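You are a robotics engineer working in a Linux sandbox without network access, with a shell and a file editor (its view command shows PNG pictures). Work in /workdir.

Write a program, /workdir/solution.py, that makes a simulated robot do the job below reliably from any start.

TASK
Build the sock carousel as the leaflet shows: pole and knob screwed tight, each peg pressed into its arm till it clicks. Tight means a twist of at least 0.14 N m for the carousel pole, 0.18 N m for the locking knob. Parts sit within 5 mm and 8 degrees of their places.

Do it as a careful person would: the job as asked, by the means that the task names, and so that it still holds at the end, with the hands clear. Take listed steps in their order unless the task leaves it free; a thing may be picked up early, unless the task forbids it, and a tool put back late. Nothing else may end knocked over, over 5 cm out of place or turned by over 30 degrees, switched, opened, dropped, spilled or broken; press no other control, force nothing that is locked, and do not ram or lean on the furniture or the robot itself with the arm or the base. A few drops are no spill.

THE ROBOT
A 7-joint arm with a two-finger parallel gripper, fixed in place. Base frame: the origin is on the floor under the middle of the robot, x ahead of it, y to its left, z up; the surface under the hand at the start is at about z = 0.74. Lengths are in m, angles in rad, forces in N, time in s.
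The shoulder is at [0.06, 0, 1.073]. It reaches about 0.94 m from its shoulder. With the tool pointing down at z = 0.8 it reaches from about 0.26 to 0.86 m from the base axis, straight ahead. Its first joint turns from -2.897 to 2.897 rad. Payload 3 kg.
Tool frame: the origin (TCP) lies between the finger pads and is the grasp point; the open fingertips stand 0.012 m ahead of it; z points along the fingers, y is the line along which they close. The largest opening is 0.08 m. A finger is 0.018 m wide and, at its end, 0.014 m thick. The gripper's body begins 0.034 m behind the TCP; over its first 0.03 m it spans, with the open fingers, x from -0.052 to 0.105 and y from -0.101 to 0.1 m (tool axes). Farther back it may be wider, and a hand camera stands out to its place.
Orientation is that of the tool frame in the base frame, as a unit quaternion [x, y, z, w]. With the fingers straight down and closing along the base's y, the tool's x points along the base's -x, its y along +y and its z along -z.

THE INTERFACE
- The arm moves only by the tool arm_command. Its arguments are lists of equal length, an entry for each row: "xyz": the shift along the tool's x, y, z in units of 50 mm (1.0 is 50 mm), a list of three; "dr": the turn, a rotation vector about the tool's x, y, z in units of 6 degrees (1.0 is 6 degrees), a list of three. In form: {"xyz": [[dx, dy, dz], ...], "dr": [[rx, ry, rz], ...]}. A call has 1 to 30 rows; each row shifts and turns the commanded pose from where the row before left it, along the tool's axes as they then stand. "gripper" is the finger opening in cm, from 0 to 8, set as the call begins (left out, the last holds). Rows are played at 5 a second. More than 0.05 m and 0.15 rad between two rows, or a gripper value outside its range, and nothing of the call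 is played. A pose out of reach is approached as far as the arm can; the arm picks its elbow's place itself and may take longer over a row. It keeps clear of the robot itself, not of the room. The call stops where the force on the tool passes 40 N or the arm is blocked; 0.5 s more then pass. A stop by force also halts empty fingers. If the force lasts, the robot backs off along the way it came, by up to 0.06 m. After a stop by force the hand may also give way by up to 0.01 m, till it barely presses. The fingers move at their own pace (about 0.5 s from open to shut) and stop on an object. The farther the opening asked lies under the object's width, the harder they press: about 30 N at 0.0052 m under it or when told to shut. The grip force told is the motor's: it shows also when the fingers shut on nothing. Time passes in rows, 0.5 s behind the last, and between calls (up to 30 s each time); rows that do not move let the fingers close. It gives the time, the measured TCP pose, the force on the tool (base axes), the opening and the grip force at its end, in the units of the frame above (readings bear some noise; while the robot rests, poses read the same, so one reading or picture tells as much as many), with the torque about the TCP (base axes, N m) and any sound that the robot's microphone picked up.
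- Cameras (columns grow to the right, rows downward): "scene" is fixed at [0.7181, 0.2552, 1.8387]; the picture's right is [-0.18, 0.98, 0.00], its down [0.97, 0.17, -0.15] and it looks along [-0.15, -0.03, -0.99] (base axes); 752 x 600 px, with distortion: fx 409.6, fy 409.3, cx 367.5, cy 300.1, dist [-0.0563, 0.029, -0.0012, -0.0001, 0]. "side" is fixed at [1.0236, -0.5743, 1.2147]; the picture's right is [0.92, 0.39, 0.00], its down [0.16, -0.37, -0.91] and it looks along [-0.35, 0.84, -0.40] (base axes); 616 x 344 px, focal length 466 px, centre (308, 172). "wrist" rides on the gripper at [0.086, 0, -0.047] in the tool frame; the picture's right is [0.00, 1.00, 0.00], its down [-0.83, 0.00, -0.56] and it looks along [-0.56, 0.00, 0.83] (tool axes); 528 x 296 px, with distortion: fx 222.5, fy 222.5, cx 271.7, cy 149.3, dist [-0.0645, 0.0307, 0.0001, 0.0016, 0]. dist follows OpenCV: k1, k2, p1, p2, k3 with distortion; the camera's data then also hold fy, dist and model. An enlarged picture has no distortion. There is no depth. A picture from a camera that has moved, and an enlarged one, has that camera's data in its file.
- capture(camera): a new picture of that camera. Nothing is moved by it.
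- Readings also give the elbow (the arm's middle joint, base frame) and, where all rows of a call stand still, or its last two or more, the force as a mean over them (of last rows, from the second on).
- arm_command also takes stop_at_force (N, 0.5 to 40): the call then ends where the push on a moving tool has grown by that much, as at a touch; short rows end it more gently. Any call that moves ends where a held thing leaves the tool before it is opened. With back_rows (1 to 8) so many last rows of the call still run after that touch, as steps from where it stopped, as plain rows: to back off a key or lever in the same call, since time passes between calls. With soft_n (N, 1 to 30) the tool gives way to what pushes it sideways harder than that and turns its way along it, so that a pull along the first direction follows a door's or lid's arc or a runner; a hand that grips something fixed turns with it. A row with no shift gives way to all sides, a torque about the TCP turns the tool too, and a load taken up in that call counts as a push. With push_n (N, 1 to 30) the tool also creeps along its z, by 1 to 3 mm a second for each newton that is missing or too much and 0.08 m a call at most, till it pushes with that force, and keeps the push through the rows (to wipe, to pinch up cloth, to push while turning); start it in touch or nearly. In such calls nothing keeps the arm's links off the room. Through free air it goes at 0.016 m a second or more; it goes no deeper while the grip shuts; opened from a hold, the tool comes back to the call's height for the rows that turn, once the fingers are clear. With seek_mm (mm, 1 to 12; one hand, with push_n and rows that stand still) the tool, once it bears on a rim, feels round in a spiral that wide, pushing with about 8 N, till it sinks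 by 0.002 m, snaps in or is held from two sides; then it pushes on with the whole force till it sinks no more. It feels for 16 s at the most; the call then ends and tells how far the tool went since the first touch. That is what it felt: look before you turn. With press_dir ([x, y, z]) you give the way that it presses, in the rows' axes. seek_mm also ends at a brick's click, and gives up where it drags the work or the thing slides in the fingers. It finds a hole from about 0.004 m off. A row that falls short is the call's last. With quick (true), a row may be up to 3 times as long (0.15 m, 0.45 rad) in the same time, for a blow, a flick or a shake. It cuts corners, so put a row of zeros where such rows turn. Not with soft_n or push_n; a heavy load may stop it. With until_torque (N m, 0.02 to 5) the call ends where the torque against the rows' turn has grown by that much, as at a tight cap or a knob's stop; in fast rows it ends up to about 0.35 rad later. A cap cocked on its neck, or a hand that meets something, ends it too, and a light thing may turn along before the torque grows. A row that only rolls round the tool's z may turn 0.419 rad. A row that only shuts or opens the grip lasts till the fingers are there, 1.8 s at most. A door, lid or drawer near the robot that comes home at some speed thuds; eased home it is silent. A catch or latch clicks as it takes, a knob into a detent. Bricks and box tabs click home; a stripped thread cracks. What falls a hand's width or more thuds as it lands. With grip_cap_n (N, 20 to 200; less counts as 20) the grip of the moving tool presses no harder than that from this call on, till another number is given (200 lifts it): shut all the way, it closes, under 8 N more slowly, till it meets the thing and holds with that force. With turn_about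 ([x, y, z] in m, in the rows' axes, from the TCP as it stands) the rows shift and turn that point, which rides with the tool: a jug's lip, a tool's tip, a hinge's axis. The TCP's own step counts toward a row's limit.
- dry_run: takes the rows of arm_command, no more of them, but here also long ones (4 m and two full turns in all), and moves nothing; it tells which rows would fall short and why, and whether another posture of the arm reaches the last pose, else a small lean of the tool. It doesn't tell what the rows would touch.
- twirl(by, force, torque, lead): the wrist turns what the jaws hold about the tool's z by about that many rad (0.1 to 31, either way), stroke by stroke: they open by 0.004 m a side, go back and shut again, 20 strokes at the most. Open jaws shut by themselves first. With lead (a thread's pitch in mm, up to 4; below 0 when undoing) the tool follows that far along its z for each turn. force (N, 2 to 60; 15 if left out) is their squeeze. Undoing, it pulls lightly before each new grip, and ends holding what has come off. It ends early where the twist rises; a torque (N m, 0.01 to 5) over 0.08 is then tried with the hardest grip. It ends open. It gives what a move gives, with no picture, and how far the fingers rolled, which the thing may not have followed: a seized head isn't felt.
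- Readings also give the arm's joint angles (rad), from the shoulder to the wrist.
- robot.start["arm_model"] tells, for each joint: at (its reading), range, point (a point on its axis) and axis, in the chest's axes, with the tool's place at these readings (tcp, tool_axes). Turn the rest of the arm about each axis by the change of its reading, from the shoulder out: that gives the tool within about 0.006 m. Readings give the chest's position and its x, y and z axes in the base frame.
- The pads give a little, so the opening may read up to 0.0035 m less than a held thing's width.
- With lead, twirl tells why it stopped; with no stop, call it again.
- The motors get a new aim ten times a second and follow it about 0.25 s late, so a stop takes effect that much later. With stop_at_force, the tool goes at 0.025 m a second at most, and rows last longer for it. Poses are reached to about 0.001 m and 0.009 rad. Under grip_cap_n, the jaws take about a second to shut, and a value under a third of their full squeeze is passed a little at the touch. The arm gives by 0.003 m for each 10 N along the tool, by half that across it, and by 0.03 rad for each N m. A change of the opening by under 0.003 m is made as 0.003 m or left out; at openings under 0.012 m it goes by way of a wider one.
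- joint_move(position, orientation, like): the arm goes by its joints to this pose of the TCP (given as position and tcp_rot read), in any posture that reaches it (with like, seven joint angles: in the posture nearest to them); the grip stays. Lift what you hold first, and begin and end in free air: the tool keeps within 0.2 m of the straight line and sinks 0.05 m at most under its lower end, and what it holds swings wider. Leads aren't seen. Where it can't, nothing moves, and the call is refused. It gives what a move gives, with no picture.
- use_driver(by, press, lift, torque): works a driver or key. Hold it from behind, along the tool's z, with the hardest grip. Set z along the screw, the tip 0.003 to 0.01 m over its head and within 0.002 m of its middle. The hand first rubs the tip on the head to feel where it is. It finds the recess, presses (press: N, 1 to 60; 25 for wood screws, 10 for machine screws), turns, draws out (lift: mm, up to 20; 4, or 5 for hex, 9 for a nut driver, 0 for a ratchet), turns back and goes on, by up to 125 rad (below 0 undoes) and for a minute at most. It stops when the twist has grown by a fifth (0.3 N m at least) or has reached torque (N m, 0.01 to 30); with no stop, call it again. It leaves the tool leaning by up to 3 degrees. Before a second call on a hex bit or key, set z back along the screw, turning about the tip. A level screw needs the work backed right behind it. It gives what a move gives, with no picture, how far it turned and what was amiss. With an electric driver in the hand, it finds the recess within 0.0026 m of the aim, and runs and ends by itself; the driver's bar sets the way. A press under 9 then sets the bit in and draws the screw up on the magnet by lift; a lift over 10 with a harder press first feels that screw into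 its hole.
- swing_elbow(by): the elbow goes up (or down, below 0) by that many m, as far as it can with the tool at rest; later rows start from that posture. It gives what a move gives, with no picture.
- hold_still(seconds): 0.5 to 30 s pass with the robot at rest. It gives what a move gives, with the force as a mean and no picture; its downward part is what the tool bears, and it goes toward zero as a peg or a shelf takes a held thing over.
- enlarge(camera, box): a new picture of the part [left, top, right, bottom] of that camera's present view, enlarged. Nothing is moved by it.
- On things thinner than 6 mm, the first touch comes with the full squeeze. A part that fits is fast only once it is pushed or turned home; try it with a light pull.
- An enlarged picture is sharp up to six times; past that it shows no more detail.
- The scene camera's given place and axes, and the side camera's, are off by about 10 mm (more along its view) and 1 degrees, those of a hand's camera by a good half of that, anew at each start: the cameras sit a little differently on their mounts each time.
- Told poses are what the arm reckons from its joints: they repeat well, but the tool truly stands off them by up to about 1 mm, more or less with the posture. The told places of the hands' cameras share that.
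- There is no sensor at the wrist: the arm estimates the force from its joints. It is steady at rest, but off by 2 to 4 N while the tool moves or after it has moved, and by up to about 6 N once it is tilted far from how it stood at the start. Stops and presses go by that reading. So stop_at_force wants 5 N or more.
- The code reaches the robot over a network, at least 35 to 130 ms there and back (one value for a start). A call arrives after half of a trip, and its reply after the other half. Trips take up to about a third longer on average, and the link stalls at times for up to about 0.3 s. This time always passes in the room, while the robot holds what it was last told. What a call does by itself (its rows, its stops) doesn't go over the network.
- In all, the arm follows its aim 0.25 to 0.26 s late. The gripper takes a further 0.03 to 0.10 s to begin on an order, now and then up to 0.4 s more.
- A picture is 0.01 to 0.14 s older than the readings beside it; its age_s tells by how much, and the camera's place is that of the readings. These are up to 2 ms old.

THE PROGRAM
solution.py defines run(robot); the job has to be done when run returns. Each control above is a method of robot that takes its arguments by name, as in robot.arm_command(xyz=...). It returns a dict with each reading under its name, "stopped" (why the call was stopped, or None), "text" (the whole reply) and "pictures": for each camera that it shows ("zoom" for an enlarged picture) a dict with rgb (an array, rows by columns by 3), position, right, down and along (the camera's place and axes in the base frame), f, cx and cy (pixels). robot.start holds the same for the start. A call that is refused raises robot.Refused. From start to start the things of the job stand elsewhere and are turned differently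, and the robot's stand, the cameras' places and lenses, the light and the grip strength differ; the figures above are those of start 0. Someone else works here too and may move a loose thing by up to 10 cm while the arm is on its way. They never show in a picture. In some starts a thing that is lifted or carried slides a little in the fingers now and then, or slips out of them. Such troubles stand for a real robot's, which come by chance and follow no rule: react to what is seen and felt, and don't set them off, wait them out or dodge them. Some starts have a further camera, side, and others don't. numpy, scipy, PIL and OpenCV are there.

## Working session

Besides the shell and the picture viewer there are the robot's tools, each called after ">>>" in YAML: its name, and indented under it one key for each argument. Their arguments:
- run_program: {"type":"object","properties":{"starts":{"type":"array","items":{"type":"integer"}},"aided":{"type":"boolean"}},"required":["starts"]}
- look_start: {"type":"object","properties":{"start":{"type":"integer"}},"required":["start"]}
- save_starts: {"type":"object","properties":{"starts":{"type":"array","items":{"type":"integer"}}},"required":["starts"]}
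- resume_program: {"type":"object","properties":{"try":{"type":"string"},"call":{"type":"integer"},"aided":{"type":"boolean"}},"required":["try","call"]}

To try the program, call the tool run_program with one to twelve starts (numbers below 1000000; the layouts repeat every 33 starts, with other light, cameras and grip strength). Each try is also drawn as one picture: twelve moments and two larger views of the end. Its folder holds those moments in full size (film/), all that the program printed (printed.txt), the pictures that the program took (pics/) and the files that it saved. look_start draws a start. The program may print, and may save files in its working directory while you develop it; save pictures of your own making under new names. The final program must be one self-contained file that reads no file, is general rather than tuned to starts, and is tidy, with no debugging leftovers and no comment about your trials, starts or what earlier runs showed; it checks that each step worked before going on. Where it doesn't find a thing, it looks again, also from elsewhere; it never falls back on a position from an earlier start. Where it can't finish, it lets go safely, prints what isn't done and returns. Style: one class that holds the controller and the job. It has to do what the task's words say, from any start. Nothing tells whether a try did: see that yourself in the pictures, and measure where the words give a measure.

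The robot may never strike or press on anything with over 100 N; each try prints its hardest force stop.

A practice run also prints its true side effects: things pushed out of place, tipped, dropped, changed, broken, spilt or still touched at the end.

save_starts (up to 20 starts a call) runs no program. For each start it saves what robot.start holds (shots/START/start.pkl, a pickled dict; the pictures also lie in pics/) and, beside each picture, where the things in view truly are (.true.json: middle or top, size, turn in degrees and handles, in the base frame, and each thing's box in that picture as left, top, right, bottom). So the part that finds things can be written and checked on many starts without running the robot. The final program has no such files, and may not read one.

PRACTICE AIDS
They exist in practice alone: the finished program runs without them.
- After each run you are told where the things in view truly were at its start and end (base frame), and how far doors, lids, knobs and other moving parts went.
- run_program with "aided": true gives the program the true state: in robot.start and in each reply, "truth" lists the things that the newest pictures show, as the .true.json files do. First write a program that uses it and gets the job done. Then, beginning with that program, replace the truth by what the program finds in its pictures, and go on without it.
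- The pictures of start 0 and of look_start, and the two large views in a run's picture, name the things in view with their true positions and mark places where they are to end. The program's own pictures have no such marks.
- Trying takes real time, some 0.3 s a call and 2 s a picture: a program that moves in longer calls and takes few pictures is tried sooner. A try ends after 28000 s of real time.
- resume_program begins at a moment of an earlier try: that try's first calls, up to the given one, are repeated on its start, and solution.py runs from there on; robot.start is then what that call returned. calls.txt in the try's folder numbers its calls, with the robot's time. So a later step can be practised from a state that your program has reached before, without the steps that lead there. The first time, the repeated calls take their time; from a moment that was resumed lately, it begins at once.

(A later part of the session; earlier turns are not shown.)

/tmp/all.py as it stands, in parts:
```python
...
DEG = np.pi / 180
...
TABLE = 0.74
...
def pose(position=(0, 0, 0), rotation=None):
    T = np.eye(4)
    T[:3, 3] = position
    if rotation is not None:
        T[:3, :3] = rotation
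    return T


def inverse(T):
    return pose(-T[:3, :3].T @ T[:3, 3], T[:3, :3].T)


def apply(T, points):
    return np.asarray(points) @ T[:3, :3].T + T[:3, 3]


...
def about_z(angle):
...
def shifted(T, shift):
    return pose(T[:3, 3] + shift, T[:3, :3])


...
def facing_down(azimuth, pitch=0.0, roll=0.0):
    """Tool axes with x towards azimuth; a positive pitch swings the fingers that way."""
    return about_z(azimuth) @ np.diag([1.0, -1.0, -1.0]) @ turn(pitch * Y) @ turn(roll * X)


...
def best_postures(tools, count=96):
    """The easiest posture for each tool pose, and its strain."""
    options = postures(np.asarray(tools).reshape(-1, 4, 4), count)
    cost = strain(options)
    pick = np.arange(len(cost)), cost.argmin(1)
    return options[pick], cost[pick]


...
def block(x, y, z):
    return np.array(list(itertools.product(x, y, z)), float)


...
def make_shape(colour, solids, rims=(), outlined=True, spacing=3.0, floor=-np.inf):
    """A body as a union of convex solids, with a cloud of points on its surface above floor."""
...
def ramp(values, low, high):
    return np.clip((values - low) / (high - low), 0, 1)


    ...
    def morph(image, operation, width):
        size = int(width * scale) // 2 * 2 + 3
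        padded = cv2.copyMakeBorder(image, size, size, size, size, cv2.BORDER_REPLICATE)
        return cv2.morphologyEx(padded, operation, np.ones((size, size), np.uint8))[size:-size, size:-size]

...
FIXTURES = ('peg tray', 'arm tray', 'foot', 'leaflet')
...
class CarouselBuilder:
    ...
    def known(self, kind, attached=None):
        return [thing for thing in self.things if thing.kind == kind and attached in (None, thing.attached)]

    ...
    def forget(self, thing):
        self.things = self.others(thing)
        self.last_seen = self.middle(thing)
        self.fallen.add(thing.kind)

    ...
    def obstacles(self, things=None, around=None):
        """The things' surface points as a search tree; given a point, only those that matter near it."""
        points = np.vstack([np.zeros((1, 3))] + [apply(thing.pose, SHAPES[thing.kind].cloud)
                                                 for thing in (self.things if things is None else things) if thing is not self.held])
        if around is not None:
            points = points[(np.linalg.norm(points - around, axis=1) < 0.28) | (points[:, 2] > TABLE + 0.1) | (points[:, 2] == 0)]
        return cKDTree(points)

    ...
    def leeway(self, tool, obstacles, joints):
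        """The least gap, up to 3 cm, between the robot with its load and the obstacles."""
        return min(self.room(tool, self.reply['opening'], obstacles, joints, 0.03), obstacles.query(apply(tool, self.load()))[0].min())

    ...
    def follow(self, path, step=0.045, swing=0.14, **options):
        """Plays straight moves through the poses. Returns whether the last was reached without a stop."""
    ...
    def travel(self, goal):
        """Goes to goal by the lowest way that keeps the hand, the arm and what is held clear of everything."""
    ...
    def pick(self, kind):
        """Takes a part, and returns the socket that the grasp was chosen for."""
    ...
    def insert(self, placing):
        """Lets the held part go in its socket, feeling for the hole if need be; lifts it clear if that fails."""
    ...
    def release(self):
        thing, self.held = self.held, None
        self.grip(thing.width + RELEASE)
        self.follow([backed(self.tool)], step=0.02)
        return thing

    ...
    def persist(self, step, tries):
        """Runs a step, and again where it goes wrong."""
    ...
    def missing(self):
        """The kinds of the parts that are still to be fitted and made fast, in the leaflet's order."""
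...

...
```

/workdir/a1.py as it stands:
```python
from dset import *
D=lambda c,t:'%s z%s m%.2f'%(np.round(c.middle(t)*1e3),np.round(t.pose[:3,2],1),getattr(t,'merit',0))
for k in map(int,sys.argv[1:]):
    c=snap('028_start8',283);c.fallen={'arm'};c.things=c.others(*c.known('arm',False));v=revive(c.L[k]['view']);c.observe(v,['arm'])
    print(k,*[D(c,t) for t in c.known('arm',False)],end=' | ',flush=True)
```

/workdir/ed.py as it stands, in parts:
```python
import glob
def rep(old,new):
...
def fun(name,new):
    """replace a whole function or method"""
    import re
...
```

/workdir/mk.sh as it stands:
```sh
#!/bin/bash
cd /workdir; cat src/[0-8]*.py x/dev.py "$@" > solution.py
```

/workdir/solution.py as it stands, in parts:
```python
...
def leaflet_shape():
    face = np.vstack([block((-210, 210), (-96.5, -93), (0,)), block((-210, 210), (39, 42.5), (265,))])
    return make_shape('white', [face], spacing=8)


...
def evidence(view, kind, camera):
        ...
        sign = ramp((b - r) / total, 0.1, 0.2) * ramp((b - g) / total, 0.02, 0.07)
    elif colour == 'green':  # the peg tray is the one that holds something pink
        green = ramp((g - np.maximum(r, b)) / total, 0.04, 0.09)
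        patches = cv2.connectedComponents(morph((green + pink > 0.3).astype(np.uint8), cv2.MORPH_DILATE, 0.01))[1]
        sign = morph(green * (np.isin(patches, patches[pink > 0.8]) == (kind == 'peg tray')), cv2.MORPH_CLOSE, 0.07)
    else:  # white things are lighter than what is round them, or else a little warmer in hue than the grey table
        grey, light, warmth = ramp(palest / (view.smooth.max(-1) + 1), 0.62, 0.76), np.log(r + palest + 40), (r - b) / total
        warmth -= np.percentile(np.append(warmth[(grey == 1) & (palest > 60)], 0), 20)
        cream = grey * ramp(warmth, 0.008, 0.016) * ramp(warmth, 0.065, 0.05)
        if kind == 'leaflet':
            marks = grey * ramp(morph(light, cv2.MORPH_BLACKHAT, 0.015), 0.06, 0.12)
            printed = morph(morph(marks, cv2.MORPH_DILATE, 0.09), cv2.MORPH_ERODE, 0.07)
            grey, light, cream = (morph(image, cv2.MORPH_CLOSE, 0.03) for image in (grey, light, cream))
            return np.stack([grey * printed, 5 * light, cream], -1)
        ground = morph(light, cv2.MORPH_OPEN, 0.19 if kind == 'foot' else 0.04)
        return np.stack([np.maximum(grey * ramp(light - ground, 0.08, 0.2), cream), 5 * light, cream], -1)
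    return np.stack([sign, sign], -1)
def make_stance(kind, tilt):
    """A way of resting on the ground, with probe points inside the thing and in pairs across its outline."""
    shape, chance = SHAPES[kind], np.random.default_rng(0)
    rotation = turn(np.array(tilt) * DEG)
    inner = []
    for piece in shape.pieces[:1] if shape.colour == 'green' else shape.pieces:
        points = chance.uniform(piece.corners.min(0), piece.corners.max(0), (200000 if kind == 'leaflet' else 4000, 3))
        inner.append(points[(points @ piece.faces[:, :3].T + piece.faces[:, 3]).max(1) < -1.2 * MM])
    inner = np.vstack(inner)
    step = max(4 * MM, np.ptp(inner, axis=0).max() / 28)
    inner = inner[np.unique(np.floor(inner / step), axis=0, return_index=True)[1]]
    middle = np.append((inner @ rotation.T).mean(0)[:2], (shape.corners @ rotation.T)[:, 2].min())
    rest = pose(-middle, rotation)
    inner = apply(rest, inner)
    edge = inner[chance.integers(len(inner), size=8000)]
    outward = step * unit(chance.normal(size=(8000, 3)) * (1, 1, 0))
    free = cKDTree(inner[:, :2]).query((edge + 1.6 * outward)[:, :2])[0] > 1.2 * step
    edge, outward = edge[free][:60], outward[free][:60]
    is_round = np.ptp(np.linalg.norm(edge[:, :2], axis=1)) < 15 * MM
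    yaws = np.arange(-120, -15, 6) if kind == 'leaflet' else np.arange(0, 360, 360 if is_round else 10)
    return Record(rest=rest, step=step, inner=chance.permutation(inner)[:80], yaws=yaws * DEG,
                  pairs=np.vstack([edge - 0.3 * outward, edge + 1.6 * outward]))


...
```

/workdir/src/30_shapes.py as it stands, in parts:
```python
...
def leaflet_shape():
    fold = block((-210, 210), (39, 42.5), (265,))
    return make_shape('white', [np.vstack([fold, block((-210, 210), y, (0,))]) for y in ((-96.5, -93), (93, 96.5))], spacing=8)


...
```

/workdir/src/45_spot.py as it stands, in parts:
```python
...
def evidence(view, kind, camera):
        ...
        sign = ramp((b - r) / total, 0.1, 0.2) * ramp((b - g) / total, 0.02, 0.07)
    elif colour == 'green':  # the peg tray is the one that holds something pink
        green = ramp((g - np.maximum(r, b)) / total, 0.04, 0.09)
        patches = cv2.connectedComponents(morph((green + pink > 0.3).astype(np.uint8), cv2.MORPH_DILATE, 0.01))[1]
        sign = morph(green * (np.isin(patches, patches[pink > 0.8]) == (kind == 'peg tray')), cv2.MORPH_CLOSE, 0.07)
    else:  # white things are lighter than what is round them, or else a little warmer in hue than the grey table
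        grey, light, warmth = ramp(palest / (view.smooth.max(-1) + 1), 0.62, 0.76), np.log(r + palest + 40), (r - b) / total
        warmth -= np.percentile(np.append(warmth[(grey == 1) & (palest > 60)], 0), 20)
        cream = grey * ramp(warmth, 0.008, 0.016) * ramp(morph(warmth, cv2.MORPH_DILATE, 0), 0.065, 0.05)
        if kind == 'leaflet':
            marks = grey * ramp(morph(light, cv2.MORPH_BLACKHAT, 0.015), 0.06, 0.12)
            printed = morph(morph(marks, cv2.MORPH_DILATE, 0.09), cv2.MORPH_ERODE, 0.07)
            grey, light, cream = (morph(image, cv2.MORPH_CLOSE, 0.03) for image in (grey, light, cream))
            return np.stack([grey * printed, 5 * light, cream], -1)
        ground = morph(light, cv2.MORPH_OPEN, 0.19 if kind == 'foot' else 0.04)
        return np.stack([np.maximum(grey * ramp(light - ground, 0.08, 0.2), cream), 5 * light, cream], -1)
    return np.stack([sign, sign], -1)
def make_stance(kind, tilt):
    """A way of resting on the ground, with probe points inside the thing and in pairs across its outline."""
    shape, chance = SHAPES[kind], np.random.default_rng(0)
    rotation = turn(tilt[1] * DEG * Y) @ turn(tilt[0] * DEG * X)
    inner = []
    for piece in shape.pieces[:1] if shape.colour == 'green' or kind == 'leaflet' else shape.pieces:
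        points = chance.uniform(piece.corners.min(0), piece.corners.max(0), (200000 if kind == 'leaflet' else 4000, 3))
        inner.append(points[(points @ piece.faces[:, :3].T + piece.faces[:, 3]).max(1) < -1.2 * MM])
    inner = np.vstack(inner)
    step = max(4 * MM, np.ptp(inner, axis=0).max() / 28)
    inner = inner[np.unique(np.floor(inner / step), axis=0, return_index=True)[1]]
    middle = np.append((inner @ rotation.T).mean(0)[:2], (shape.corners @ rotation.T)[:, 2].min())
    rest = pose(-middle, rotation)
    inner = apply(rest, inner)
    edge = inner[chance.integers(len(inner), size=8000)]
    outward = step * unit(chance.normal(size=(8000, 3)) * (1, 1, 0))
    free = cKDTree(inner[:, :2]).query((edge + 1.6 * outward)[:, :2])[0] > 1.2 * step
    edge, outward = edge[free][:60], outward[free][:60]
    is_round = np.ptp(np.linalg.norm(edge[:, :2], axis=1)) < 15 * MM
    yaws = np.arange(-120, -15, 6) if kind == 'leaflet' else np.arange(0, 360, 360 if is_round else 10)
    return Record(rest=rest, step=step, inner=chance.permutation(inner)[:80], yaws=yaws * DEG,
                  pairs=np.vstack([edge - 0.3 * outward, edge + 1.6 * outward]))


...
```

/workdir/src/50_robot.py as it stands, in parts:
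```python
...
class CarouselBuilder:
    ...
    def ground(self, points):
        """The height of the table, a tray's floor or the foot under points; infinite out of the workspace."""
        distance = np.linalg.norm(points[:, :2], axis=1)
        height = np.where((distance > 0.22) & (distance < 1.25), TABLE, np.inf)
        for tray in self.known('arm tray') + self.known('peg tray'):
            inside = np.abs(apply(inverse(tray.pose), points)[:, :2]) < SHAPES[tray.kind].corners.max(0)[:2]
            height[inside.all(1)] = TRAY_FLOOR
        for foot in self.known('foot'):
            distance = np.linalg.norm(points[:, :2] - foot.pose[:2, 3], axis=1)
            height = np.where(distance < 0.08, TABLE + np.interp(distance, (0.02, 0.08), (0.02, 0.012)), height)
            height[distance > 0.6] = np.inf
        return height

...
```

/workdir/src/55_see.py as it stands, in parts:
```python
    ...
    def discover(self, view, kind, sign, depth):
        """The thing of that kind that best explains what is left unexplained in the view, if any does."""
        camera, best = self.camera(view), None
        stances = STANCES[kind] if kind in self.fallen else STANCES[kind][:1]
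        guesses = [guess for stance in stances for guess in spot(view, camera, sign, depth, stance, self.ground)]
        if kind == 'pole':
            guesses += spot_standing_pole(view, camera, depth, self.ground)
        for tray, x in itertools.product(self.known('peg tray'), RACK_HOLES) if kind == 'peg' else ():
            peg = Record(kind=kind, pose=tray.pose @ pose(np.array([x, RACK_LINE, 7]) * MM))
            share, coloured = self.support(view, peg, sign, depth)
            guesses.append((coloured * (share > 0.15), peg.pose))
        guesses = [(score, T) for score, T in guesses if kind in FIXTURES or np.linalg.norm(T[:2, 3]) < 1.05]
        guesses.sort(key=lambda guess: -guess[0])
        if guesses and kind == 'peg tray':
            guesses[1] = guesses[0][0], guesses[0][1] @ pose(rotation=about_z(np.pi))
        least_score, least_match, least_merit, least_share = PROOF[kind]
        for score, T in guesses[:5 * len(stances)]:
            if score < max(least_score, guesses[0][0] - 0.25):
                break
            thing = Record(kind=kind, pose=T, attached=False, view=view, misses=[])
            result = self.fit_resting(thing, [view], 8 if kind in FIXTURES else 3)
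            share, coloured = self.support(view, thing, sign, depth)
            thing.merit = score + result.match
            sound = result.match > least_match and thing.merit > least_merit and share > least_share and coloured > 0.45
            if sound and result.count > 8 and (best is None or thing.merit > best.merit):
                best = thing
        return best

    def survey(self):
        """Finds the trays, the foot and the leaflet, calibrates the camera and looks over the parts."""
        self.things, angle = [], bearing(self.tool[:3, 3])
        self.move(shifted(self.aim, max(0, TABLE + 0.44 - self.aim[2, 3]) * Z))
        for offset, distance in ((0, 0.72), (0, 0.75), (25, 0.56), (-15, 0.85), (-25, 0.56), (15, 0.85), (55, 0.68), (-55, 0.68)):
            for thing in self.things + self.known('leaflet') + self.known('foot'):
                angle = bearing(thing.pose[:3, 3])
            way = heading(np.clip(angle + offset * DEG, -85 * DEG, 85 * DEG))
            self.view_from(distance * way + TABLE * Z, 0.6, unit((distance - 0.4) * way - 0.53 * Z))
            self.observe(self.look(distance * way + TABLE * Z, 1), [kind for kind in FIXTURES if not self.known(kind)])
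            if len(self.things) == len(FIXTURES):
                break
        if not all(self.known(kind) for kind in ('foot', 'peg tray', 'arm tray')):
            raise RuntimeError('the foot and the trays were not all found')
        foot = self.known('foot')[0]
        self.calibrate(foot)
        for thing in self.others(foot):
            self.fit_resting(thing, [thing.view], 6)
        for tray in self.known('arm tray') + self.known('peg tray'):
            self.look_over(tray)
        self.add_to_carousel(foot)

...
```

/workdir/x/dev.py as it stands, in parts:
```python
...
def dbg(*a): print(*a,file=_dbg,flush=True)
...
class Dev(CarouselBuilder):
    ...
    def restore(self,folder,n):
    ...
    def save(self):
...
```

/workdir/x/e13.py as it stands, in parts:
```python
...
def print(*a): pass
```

View /workdir/v/a.png

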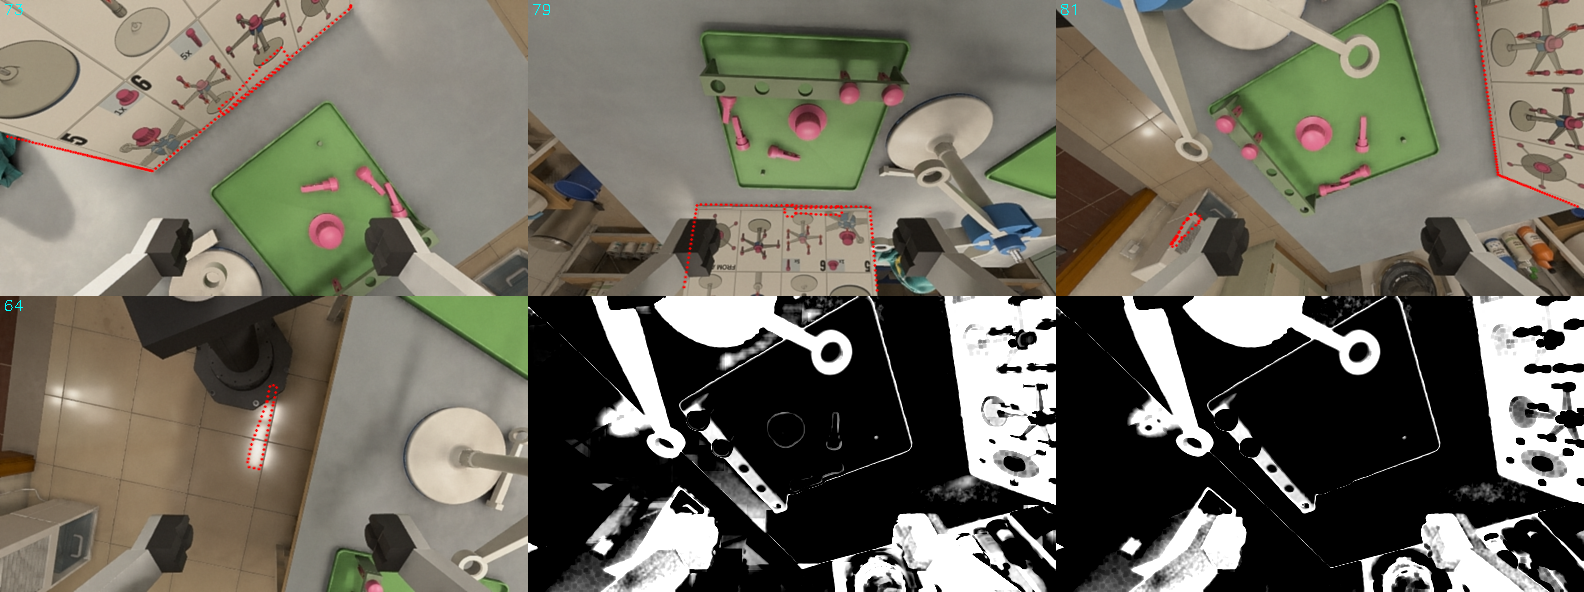

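```bash
cd /workdir && cat > /tmp/e.py <<'E'
from ed import *
rep("ramp(morph(warmth, cv2.MORPH_DILATE, 0), 0.065, 0.05)","ramp(warmth, 0.065, 0.05)")
rep('''    fold = block((-210, 210), (39, 42.5), (265,))
    return make_shape('white', [np.vstack([fold, block((-210, 210), y, (0,))]) for y in ((-96.5, -93), (93, 96.5))], spacing=8)
''','''    face = np.vstack([block((-210, 210), (-96.5, -93), (0,)), block((-210, 210), (39, 42.5), (265,))])
    return make_shape('white', [face], spacing=8)
''')
rep("for piece in shape.pieces[:1] if shape.colour == 'green' or kind == 'leaflet' else shape.pieces:","for piece in shape.pieces[:1] if shape.colour == 'green' else shape.pieces:")
rep('''            height[distance > 0.6] = np.inf
''','')
rep('''        guesses = [(score, T) for score, T in guesses if kind in FIXTURES or np.linalg.norm(T[:2, 3]) < 1.05]
        guesses.sort(key=lambda guess: -guess[0])
        if guesses and kind == 'peg tray':
            guesses[1] = guesses[0][0], guesses[0][1] @ pose(rotation=about_z(np.pi))
''','''        guesses = sorted((guess for guess in guesses if self.plausible(Record(kind=kind, pose=guess[1]))), key=lambda guess: -guess[0])
        if guesses and kind == 'peg tray':
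            guesses.insert(1, (guesses[0][0], guesses[0][1] @ pose(rotation=about_z(np.pi))))
''')
rep('''    def survey(self):''','''    def plausible(self, thing):
        """Whether a thing is near enough to the others, and a part within reach and not behind the leaflet. An arm does not roll far."""
        middle = self.middle(thing)
        apart = min((np.linalg.norm((middle - other.pose[:3, 3])[:2]) for other in self.things if other.kind in FIXTURES[:3]), default=0)
        behind = any(abs(x) < 0.23 and y > -0.1 for x, y, _ in (apply(inverse(other.pose), middle) for other in self.known('leaflet')))
        return apart < (0.3 if thing.kind == 'arm' else 0.8) and (thing.kind in FIXTURES or np.linalg.norm(middle[:2]) < 1.05 and not behind)

    def survey(self):''')
E
PYTHONPATH=$PYTHONPATH:. python3 /tmp/e.py; echo 57 64 68 73 79 81 56 66 | xargs -n 4 -P2 env OMP_NUM_THREADS=1 python3 a1.py; grep "^@" runs/029_start41/debug.txt | tr '\n' ' '
```

```text
57 | 64 | 79 [597. 257. 751.] z[-0.9  0.5 -0. ] m1.57 | 68 | 81 | 56 [560. 356. 750.] z[ 0.6  0.8 -0. ] m1.95 | 73 | 66 [551. 368. 743.] z[-0.1 -0.   1. ] m1.70 | @ 23 advance pole 0 @ 45 advance pole 0 @ 80 advance hub 0 @ 97 advance arm 0 @ 117 advance arm 0 @ 137 advance arm 0 @ 159 advance arm 0 @ 180 advance arm 0 @ 201 advance knob 0 @ 220 advance knob 0 @ 244 advance peg 0 @ 262 advance peg 0 @ 275 advance peg 0 @ 293 advance peg 0 @ 306 advance peg 0 @ 328 advance peg 0 @ 336 advance peg 0 @ 361 advance peg 0 @ 369 advance peg 0 @ 400 advance peg 0 
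```

```bash
cd /workdir && cat > /tmp/e.py <<'E'
from ed import *
fun('plausible','''
    def plausible(self, thing):
        """Whether a thing is near the others, and a part within reach. Much looks like an arm, but an arm does not roll far."""
        middle = self.middle(thing)
        apart = min((np.linalg.norm((middle - other.pose[:3, 3])[:2]) for other in self.things if other.kind in FIXTURES[:3]), default=0)
        if thing.kind == 'arm':
            by_leaflet = [apply(inverse(leaflet.pose), middle) for leaflet in self.known('leaflet')]
            return apart < 0.3 and not any(abs(x) < 0.22 and abs(y) < 0.1 for x, y, _ in by_leaflet)
        return apart < 0.8 and (thing.kind in FIXTURES or np.linalg.norm(middle[:2]) < 1.05)
''')
E
PYTHONPATH=$PYTHONPATH:. python3 /tmp/e.py
cat > x/upset.py <<'E'
def upset(c,kind,pitch,roll,shift=(0,0)):
    c.pick(kind);t=c.held;p=c.tool[:3,3]*(1,1,0)+(*shift,TABLE+.135)
    opts=[pose(p,facing_down(az*DEG,pitch*DEG,s*roll*DEG)) for az in range(0,360,20) for s in (1,-1)]
    q,cost=best_postures(opts,64);obs=c.obstacles()
    k=next(k for k in np.argsort(cost) if np.isfinite(cost[k]) and c.leeway(opts[k],obs,q[k])>.004)
    c.travel(opts[k]);c.release();c.forget(t);c.follow([shifted(c.aim,.1*Z)]);dbg('UPSET',kind)
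def steps(c,n):
    stop=len(c.missing())-n
    while len(c.missing())>stop: c.persist(c.advance,8)
def run(robot):
    robot.start.setdefault('pictures',{})['wrist']=dict(rgb=np.zeros((8,8,3),np.uint8),f=1,cx=1,cy=1,right=X,down=Y,along=Z,position=X)
    c=Dev(robot);c.restore('/workdir/runs/029_start41',80)
    try:
        upset(c,'hub',90,0,(.02,-.16));steps(c,1)
        upset(c,'arm',0,80);steps(c,5)
        upset(c,'knob',95,0);steps(c,1)
    finally:
        c.save();print('t %d cpu %.0f'%(c.reply['time_s'],time.process_time()),len(c.errors),'; '.join(list(dict.fromkeys(c.errors))[:5]))
E
./mk.sh x/upset.py
```

```text
(no output)
```

>>> resume_program:
  try: "029_start41"
  call: 80

```text
start 41: the program crashed; ended at 383 s after 65 calls; force stops 0; side effects: carousel arm is still touched; picture: runs/030_start41/film.png
truly, at the start (base frame, m): weighted carousel foot middle [0.51, 0.287, 0.761], turned 120.0 degrees; slotted hub middle [0.723, 0.342, 0.76], turned -131.0 degrees; carousel arm middle [0.164, 0.362, 0.755], turned -52.0 degrees; carousel arm middle [0.208, 0.397, 0.755], turned -52.0 degrees; carousel arm middle [0.251, 0.432, 0.755], turned -52.0 degrees; carousel arm middle [0.295, 0.467, 0.755], turned -52.0 degrees; carousel arm middle [0.339, 0.501, 0.755], turned -52.0 degrees; carousel pole middle [0.886, 0.16, 0.83], turned -33.0 degrees; locking knob middle [0.752, 0.097, 0.76], turned -108.0 degrees; swivel peg middle [0.632, 0.079, 0.777], turned -33.0 degrees; swivel peg middle [0.675, 0.052, 0.777], turned -33.0 degrees; swivel peg middle [0.856, 0.059, 0.752], turned -115.0 degrees; swivel peg middle [0.839, 0.014, 0.753], turned 54.0 degrees; swivel peg middle [0.82, 0.136, 0.752], turned 121.0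 degrees; green peg tray middle [0.773, 0.114, 0.767], turned -33.0 degrees
truly, at the end (base frame, m): weighted carousel foot middle [0.51, 0.287, 0.761], turned 120.0 degrees; slotted hub middle [0.51, 0.287, 0.91], turned -71.0 degrees; carousel arm middle [0.164, 0.362, 0.755], turned -52.0 degrees; carousel arm middle [0.208, 0.397, 0.755], turned -52.0 degrees; carousel arm middle [0.273, 0.482, 0.961], turned -14.0 degrees; carousel arm middle [0.295, 0.467, 0.755], turned -52.0 degrees; carousel arm middle [0.339, 0.501, 0.755], turned -52.0 degrees; carousel pole middle [0.51, 0.287, 0.856], turned -152.0 degrees; locking knob middle [0.752, 0.097, 0.76], turned -108.0 degrees; swivel peg middle [0.632, 0.079, 0.777], turned -33.0 degrees; swivel peg middle [0.675, 0.052, 0.777], turned -33.0 degrees; swivel peg middle [0.856, 0.059, 0.752], turned -115.0 degrees; swivel peg middle [0.839, 0.014, 0.752], turned 51.0 degrees; swivel peg middle [0.82, 0.136, 0.752], turned 121.0 degrees; green arm tray middle [0.251, 0.432, 0.746], turned -52.0 degrees
t 383 cpu 183 8 travel@383: there is no free way for the hand
Traceback (most recent call last):
  File "solution.py", line 2105, in run
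    upset(c,'arm',0,80);steps(c,5)
                        ~~~~~^^^^^
  File "solution.py", line 2099, in steps
    while len(c.missing())>stop: c.persist(c.advance,8)
                                 ~~~~~~~~~^^^^^^^^^^^^^
  File "solution.py", line 1966, in persist
    raise RuntimeError(reason)
RuntimeError: there is no free way for the hand
```

```bash
cd /workdir && ls && wc -l src/*.py && cat x/upset.py && grep -n "no free way" -B12 -A3 runs/030_start41/debug.txt | head -80
```

```text
a1.py
a2.py
d.sh
data
debug.txt
dims.py
dset.py
ed.py
ev.sh
lib.py
lv.py
mc.py
mc2.py
mk.sh
mont.py
ortho.py
pics
rect.py
res.sh
runs
s.sh
shots
show.py
showlog.py
solution.py
src
start0
summ.py
t.py
t2.py
t3.py
t4.py
t5.py
t6.py
tc.py
tsurvey.py
v
x
    20 src/00_head.py
    77 src/10_geom.py
    67 src/20_kin.py
   123 src/30_shapes.py
   199 src/40_vision.py
   165 src/45_spot.py
   117 src/47_hand.py
   236 src/50_robot.py
   286 src/55_see.py
   277 src/60_plan.py
   447 src/70_job.py
     4 src/90_run.py
  2018 total
def upset(c,kind,pitch,roll,shift=(0,0)):
    c.pick(kind);t=c.held;p=c.tool[:3,3]*(1,1,0)+(*shift,TABLE+.135)
    opts=[pose(p,facing_down(az*DEG,pitch*DEG,s*roll*DEG)) for az in range(0,360,20) for s in (1,-1)]
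    q,cost=best_postures(opts,64);obs=c.obstacles()
    k=next(k for k in np.argsort(cost) if np.isfinite(cost[k]) and c.leeway(opts[k],obs,q[k])>.004)
    c.travel(opts[k]);c.release();c.forget(t);c.follow([shifted(c.aim,.1*Z)]);dbg('UPSET',kind)
def steps(c,n):
    stop=len(c.missing())-n
    while len(c.missing())>stop: c.persist(c.advance,8)
def run(robot):
    robot.start.setdefault('pictures',{})['wrist']=dict(rgb=np.zeros((8,8,3),np.uint8),f=1,cx=1,cy=1,right=X,down=Y,along=Z,position=X)
    c=Dev(robot);c.restore('/workdir/runs/029_start41',80)
    try:
        upset(c,'hub',90,0,(.02,-.16));steps(c,1)
        upset(c,'arm',0,80);steps(c,5)
        upset(c,'knob',95,0);steps(c,1)
    finally:
        c.save();print('t %d cpu %.0f'%(c.reply['time_s'],time.process_time()),len(c.errors),'; '.join(list(dict.fromkeys(c.errors))[:5]))
153-> release
154-   .142 379.4 [232.  455.8 874.8] F [-3.3, 0.8, 0.2] Mz 0.53 o 0.0172 q [1.0, 1.1, 0.4, 1.1, -0.2, 2.4, -1.4]
155-   .143 381.0 [245.2 493.  881.9] F [-3.5, 1.7, -0.2] Mz 0.69 o 0.0172 q [1.1, 1.4, 0.3, 0.4, -0.2, 2.7, -1.5] out of reach, approached as far as the arm can: row 3 (row 3: the arm is stretched; short by 0.005 m and 0.0 r
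156-   .144 382.3 [245.5 492.9 981.3] F [-3.3, 1.2, -2.1] Mz 0.47 o 0.0172 q [1.1, 1.2, 0.4, 0.6, -0.2, 2.7, -1.4]
157-UPSET arm
158-@ 144 advance arm 0
159-> attach arm
160-> pick arm
161-> plan arm
162-  plan arm [294. 469. 753.] c0.5 slant 0 lean 0 w7 o21   2 in_hand [-50.1  -0.   13.7]
163-   .145 383.4 [245.3 493.  982.1] F [-3.0, 1.1, 0.0] Mz 0.59 o 0.0211 q [1.1, 1.2, 0.4, 0.6, -0.2, 2.7, -1.4]
164-> travel
165:! travel RuntimeError('there is no free way for the hand')
166-@ 145 advance arm 1
167-> attach arm
168-> pick arm
169-> plan arm
170-  plan arm [294. 469. 753.] c0.7 slant 0 lean 0 w7 o21   2 in_hand [-50.1  -0.   13.7]
171-> travel
172:! travel RuntimeError('there is no free way for the hand')
173-@ 145 advance arm 2
174-> attach arm
175-> pick arm
176-> plan arm
177-  plan arm [294. 469. 753.] c0.7 slant 0 lean 0 w7 o21   2 in_hand [-50.1  -0.   13.7]
178-> travel
179:! travel RuntimeError('there is no free way for the hand')
180-@ 145 advance arm 3
181-> attach arm
182-> pick arm
183-> plan arm
184-  plan arm [294. 469. 753.] c0.6 slant 0 lean 0 w7 o21   2 in_hand [-50.1  -0.   13.7]
185-> travel
186:! travel RuntimeError('there is no free way for the hand')
187-@ 145 advance arm 4
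188-> attach arm
189-> pick arm
190-> plan arm
191-  plan arm [294. 469. 753.] c1.6 slant 0 lean 0 w7 o21   2 in_hand [-50.1  -0.   13.7]
192-> travel
193:! travel RuntimeError('there is no free way for the hand')
194-@ 145 advance arm 5
195-> attach arm
196-> pick arm
197-> plan arm
198-  plan arm [294. 469. 753.] c1.7 slant 0 lean 0 w7 o21   2 in_hand [-50.1  -0.   13.7]
199-> travel
200:! travel RuntimeError('there is no free way for the hand')
201-@ 145 advance arm 6
202-> attach arm
203-> pick arm
204-> plan arm
205-  plan arm [294. 469. 753.] c1.5 slant 0 lean 0 w7 o21   2 in_hand [-50.1  -0.   13.7]
206-> travel
207:! travel RuntimeError('there is no free way for the hand')
208-@ 145 advance arm 7
209-> attach arm
210-> pick arm
211-> plan arm
212-  plan arm [294. 469. 753.] c1.6 slant 0 lean 0 w7 o21   2 in_hand [-50.1  -0.   13.7]
213-> travel
214:! travel RuntimeError('there is no free way for the hand')
```

```bash
cd /workdir && cat src/50_robot.py
```

```text
# ---------------------------------------------------------------- the job

FIXTURES = ('peg tray', 'arm tray', 'foot', 'leaflet')
PART_COUNTS = {'pole': 1, 'hub': 1, 'arm': 5, 'knob': 1, 'peg': 5}
SEARCH_ORDER = ('hub', 'knob', 'peg', 'arm', 'pole')
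THREAD_PITCH, THREAD_TURNS = 1.25, {'pole': 4, 'knob': 6}
LEAST_GAP = 0.5 * MM
HUB_YAW = 44 * DEG  # from straight away from the robot to a slot
# How each part goes on: onto what, where it is let go in that thing's axes, how far it goes in before that,
# the point of it that goes in first, and in how many turns about its axis it may stand.
JOINS = {kind: Record(base=base, seat=np.array(seat) * MM, depth=depth * MM, nose=np.array(nose) * MM, spins=spins)
         for kind, base, seat, depth, nose, spins in (
             ('pole', 'foot', (0, 0, 35), 7, (0, 0, 0), 24), ('hub', 'pole', (0, 0, 121.3), 50.7, (0, 0, 0), 5),
             ('arm', 'hub', (0, 0, 5), 22, (20, 0, 0), 1), ('knob', 'hub', (0, 0, 33.5), 17.2, (0, 0, 0), 24),
             ('peg', 'arm', (RING_RADIUS / MM, 0, -22), 32, (0, 0, 0), 24))}


class CarouselBuilder:
    """Drives the robot through the leaflet's steps. A step that goes wrong raises RuntimeError and is tried again."""

    def __init__(self, robot):
        self.robot = robot
        self.things = []
        self.sockets = []
        self.held = None
        self.clicks = 0
        self.searches = 0
        self.failures = 0
        self.early_tries = 5
        self.tray_home = None
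        self.last_seen = None
        self.fallen = set()
        self.camera_error = np.eye(4)
        self.note(robot.start)
        self.aim = self.tool
        self.wide = make_view(robot.start['pictures']['wrist'])
        self.mount = inverse(self.tool) @ self.wide.told

    # ------------------------------------------------------------ what is known

    def note(self, reply):
        self.reply = reply
        self.tool = pose(reply['position'], Rotation.from_quat(reply['tcp_rot']).as_matrix())
        self.joints = np.array(reply['joint angles'])
        self.clicks += any('snap' in line or 'click' in line for line in reply['text'].splitlines() if 'heard' in line)
        if self.held:
            self.held.pose = self.tool @ self.held.in_hand
        return reply

    def known(self, kind, attached=None):
        return [thing for thing in self.things if thing.kind == kind and attached in (None, thing.attached)]

    def others(self, *things):
        return [other for other in self.things if not any(other is thing for thing in things)]

    def carousel(self):
        return [thing for thing in self.things if thing.attached]

    def forget(self, thing):
        self.things = self.others(thing)
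        self.last_seen = self.middle(thing)
        self.fallen.add(thing.kind)

    @staticmethod
    def middle(thing):
        return apply(thing.pose, SHAPES[thing.kind].cloud.mean(0))

    def whim(self, count):
        """Random costs that grow with each failure in a row, so that a step is tried in another way."""
        return 0.3 * min(self.failures, 6) * np.random.default_rng(self.failures).random(count)

    def ground(self, points):
        """The height of the table, a tray's floor or the foot under points; infinite out of the workspace."""
        distance = np.linalg.norm(points[:, :2], axis=1)
        height = np.where((distance > 0.22) & (distance < 1.25), TABLE, np.inf)
        for tray in self.known('arm tray') + self.known('peg tray'):
            inside = np.abs(apply(inverse(tray.pose), points)[:, :2]) < SHAPES[tray.kind].corners.max(0)[:2]
            height[inside.all(1)] = TRAY_FLOOR
        for foot in self.known('foot'):
            distance = np.linalg.norm(points[:, :2] - foot.pose[:2, 3], axis=1)
            height = np.where(distance < 0.08, TABLE + np.interp(distance, (0.02, 0.08), (0.02, 0.012)), height)
        return height

    def obstacles(self, things=None, around=None):
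        """The things' surface points as a search tree; given a point, only those that matter near it."""
        points = np.vstack([np.zeros((1, 3))] + [apply(thing.pose, SHAPES[thing.kind].cloud)
                                                 for thing in (self.things if things is None else things) if thing is not self.held])
        if around is not None:
            points = points[(np.linalg.norm(points - around, axis=1) < 0.28) | (points[:, 2] > TABLE + 0.1) | (points[:, 2] == 0)]
        return cKDTree(points)

    @staticmethod
    def room(tool, opening, obstacles, joints=None, cap=5 * MM):
        """The least gap, up to cap, between the hand (and, given the joints, the arm) and the obstacles."""
        gap = hand_distance((obstacles.data - tool[:3, 3]) @ tool[:3, :3], opening, cap)
        if joints is not None:
            balls = apply(pose(*link_frames(joints)[4]), FOREARM[:, :3])
            swayed = balls + SWAY[:, None, None] * heading(bearing(balls[0]) + np.pi / 2)
            gap = min(gap, (np.minimum(obstacles.query(swayed)[0], balls[:, 2] - TABLE - 0.025) - FOREARM[:, 3]).min())
        return gap

    def load(self):
        """Points of the held part in the tool's axes."""
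        return apply(self.held.in_hand, SHAPES[self.held.kind].cloud[::8]) if self.held else np.zeros((1, 3))

    def leeway(self, tool, obstacles, joints):
        """The least gap, up to 3 cm, between the robot with its load and the obstacles."""
        return min(self.room(tool, self.reply['opening'], obstacles, joints, 0.03), obstacles.query(apply(tool, self.load()))[0].min())

    def above_ground(self, tools, points):
        """For each tool pose, the height over the ground of the lowest of the points that ride with it."""
        placed = points @ tools[:, :3, :3].transpose(0, 2, 1) + tools[:, None, :3, 3]
        ground = np.minimum(self.ground(placed.reshape(-1, 3)), TABLE + 0.02).reshape(placed.shape[:2])
        return (placed[..., 2] - ground).min(1)

    # ------------------------------------------------------------ moving

    def command(self, shifts=((0, 0, 0),), turns=((0, 0, 0),), **options):
        reply = self.robot.arm_command(xyz=(np.array(shifts) / 0.05).tolist(), dr=(np.array(turns) / (6 * DEG)).tolist(), **options)
        self.note(reply)
        if reply['stopped'] or 'push_n' in options:
            self.aim = self.tool
        if self.held and reply['opening'] < 2.5 * MM:
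            lost, self.held = self.held, None
            self.forget(lost)
            raise RuntimeError(f'the {lost.kind} is not in the fingers')
        return reply

    def follow(self, path, step=0.045, swing=0.14, **options):
        """Plays straight moves through the poses. Returns whether the last was reached without a stop."""
        shifts, turns, start = [], [], self.aim
        for goal in path:
            shift, spin = goal[:3, 3] - start[:3, 3], turn_between(start, goal)
            count = int(max(np.linalg.norm(shift) / step, np.linalg.norm(spin) / swing)) + 1
            shifts += [shift @ start[:3, :3] @ turn(spin * k / count) / count for k in range(count)]
            turns += [spin / count] * count
            start = goal
        self.aim = start
        for k in range(0, len(shifts), 30):
            if self.command(shifts[k:k + 30], turns[k:k + 30], **options)['stopped']:
                return False
        if np.linalg.norm(self.tool[:3, 3] - start[:3, 3]) > 8 * MM or np.linalg.norm(turn_between(self.tool, start)) > 3 * DEG:
            self.aim = self.tool
            return False
        return True

    def move(self, *path, **options):
        if not self.follow(path, **options):
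            raise RuntimeError('the hand was stopped on its way')

    def trim(self):
        """In free air, corrects the aim by half its gap to the measured pose; the other half is taken for friction."""
        self.aim = nudged(self.aim, 0.5 * np.append(apply(inverse(self.aim), self.tool[:3, 3]), turn_between(self.aim, self.tool)))

    def settle(self, goal, tolerance=0.35 * MM):
        """Moves to goal through free air and takes out what the arm's friction leaves of the way."""
        for _ in range(4):
            self.move(goal)
            self.trim()
            if np.linalg.norm(goal[:2, 3] - self.tool[:2, 3]) < tolerance:
                break

    def grip(self, opening):
        if abs(min(opening, 0.08) - self.reply['opening']) > MM:
            self.command(gripper=100 * min(opening, 0.08))

    def route(self, goal, height):
        """A way to goal that crosses over at no less than height, as tool poses with their postures."""
        ends = [shifted(T, max(0, height - T[2, 3]) * Z) for T in (self.aim, goal)]
        (first, last), costs = best_postures(ends)
        if np.isinf(costs[1]):
            return None
        options = postures(ends[0][None], 200)[0]
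        first = options[np.nanargmin(np.nan_to_num(((options - self.joints) ** 2).sum(1), nan=99))]
        if np.isnan(first).any():
            return None
        count = int(np.abs(last - first).max() / 0.06) + 2
        sweep = np.linspace(first, last, count)
        way = [(pose(p, R), q) for p, R, q in zip(*link_frames(sweep)[-1], sweep)]
        rises = [[(shifted(T, lift * Z), None) for lift in np.arange(0, height - T[2, 3], 0.02)] for T in (self.aim, goal)]
        return rises[0] + way + rises[1][::-1] + [(goal, None)]

    def travel(self, goal):
        """Goes to goal by the lowest way that keeps the hand, the arm and what is held clear of everything."""
        self.raise_elbow()
        obstacles, riding, best = self.obstacles(), np.vstack([self.load(), hand_corners(self.reply['opening'])]), None
        for height in TABLE + np.array([0, 0.12, 0.18, 0.24, 0.3, 0.36, 0.44]):
            way = self.route(goal, height)
            if way is None:
                continue
            tools = np.array([T for T, _ in way])
            gaps = np.minimum([self.leeway(T, obstacles, q) for T, q in way], self.above_ground(tools, riding) / 1.5)
            across = np.array([q is not None for _, q in way])
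            away = np.linalg.norm(tools[:, None, :3, 3] - tools[[0, -1], :3, 3], axis=2)
            wanted = np.minimum(np.where(across, 0.025, 0.004), (gaps[[0, -1]] - 1.5 * MM + 0.3 * away).min(1))
            lack = (wanted - gaps).max()
            if best is None or lack < best[0]:
                best = lack, tools, across
            if lack <= 0:
                break
        if best is None or best[0] > 15 * MM:
            raise RuntimeError('there is no free way for the hand')
        _, tools, across = best
        crossing = tools[across]
        if self.follow([crossing[0], *self.thinned(crossing), goal]):
            return self.trim()
        if self.reply['stopped'] and 'force' in self.reply['stopped']:
            raise RuntimeError('the hand met something')
        self.follow([shifted(self.aim, max(0, TABLE + 0.4 - self.aim[2, 3]) * Z)])
        self.jump(shifted(goal, max(0, TABLE + 0.38 - goal[2, 3]) * Z))
        self.move(goal)

    @staticmethod
    def thinned(path):
        """As few of the poses as keep each step within about one row."""
        kept = [path[0]]
        for here, after in zip(path[1:-1], path[2:]):
            if np.linalg.norm(after[:3, 3] - kept[-1][:3, 3]) > 0.044 or np.linalg.norm(turn_between(kept[-1], after)) > 0.135:
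                kept.append(here)
        return kept[1:] + [path[-1]]

    def jump(self, goal):
        joints, cost = best_postures(goal)
        if np.isinf(cost[0]):
            raise RuntimeError('that pose is out of reach')
        self.note(self.robot.joint_move(position=goal[:3, 3].tolist(), like=joints[0].tolist(),
                                        orientation=Rotation.from_matrix(goal[:3, :3]).as_quat().tolist()))
        self.aim = goal

    def raise_elbow(self):
        """Brings the elbow back up where turning the wrist has swung it out."""
        if abs(self.joints[2] - best_postures(self.aim)[0][0, 2]) > 0.7:
            self.note(self.robot.swing_elbow(by=0.3))
            self.aim = self.tool
```

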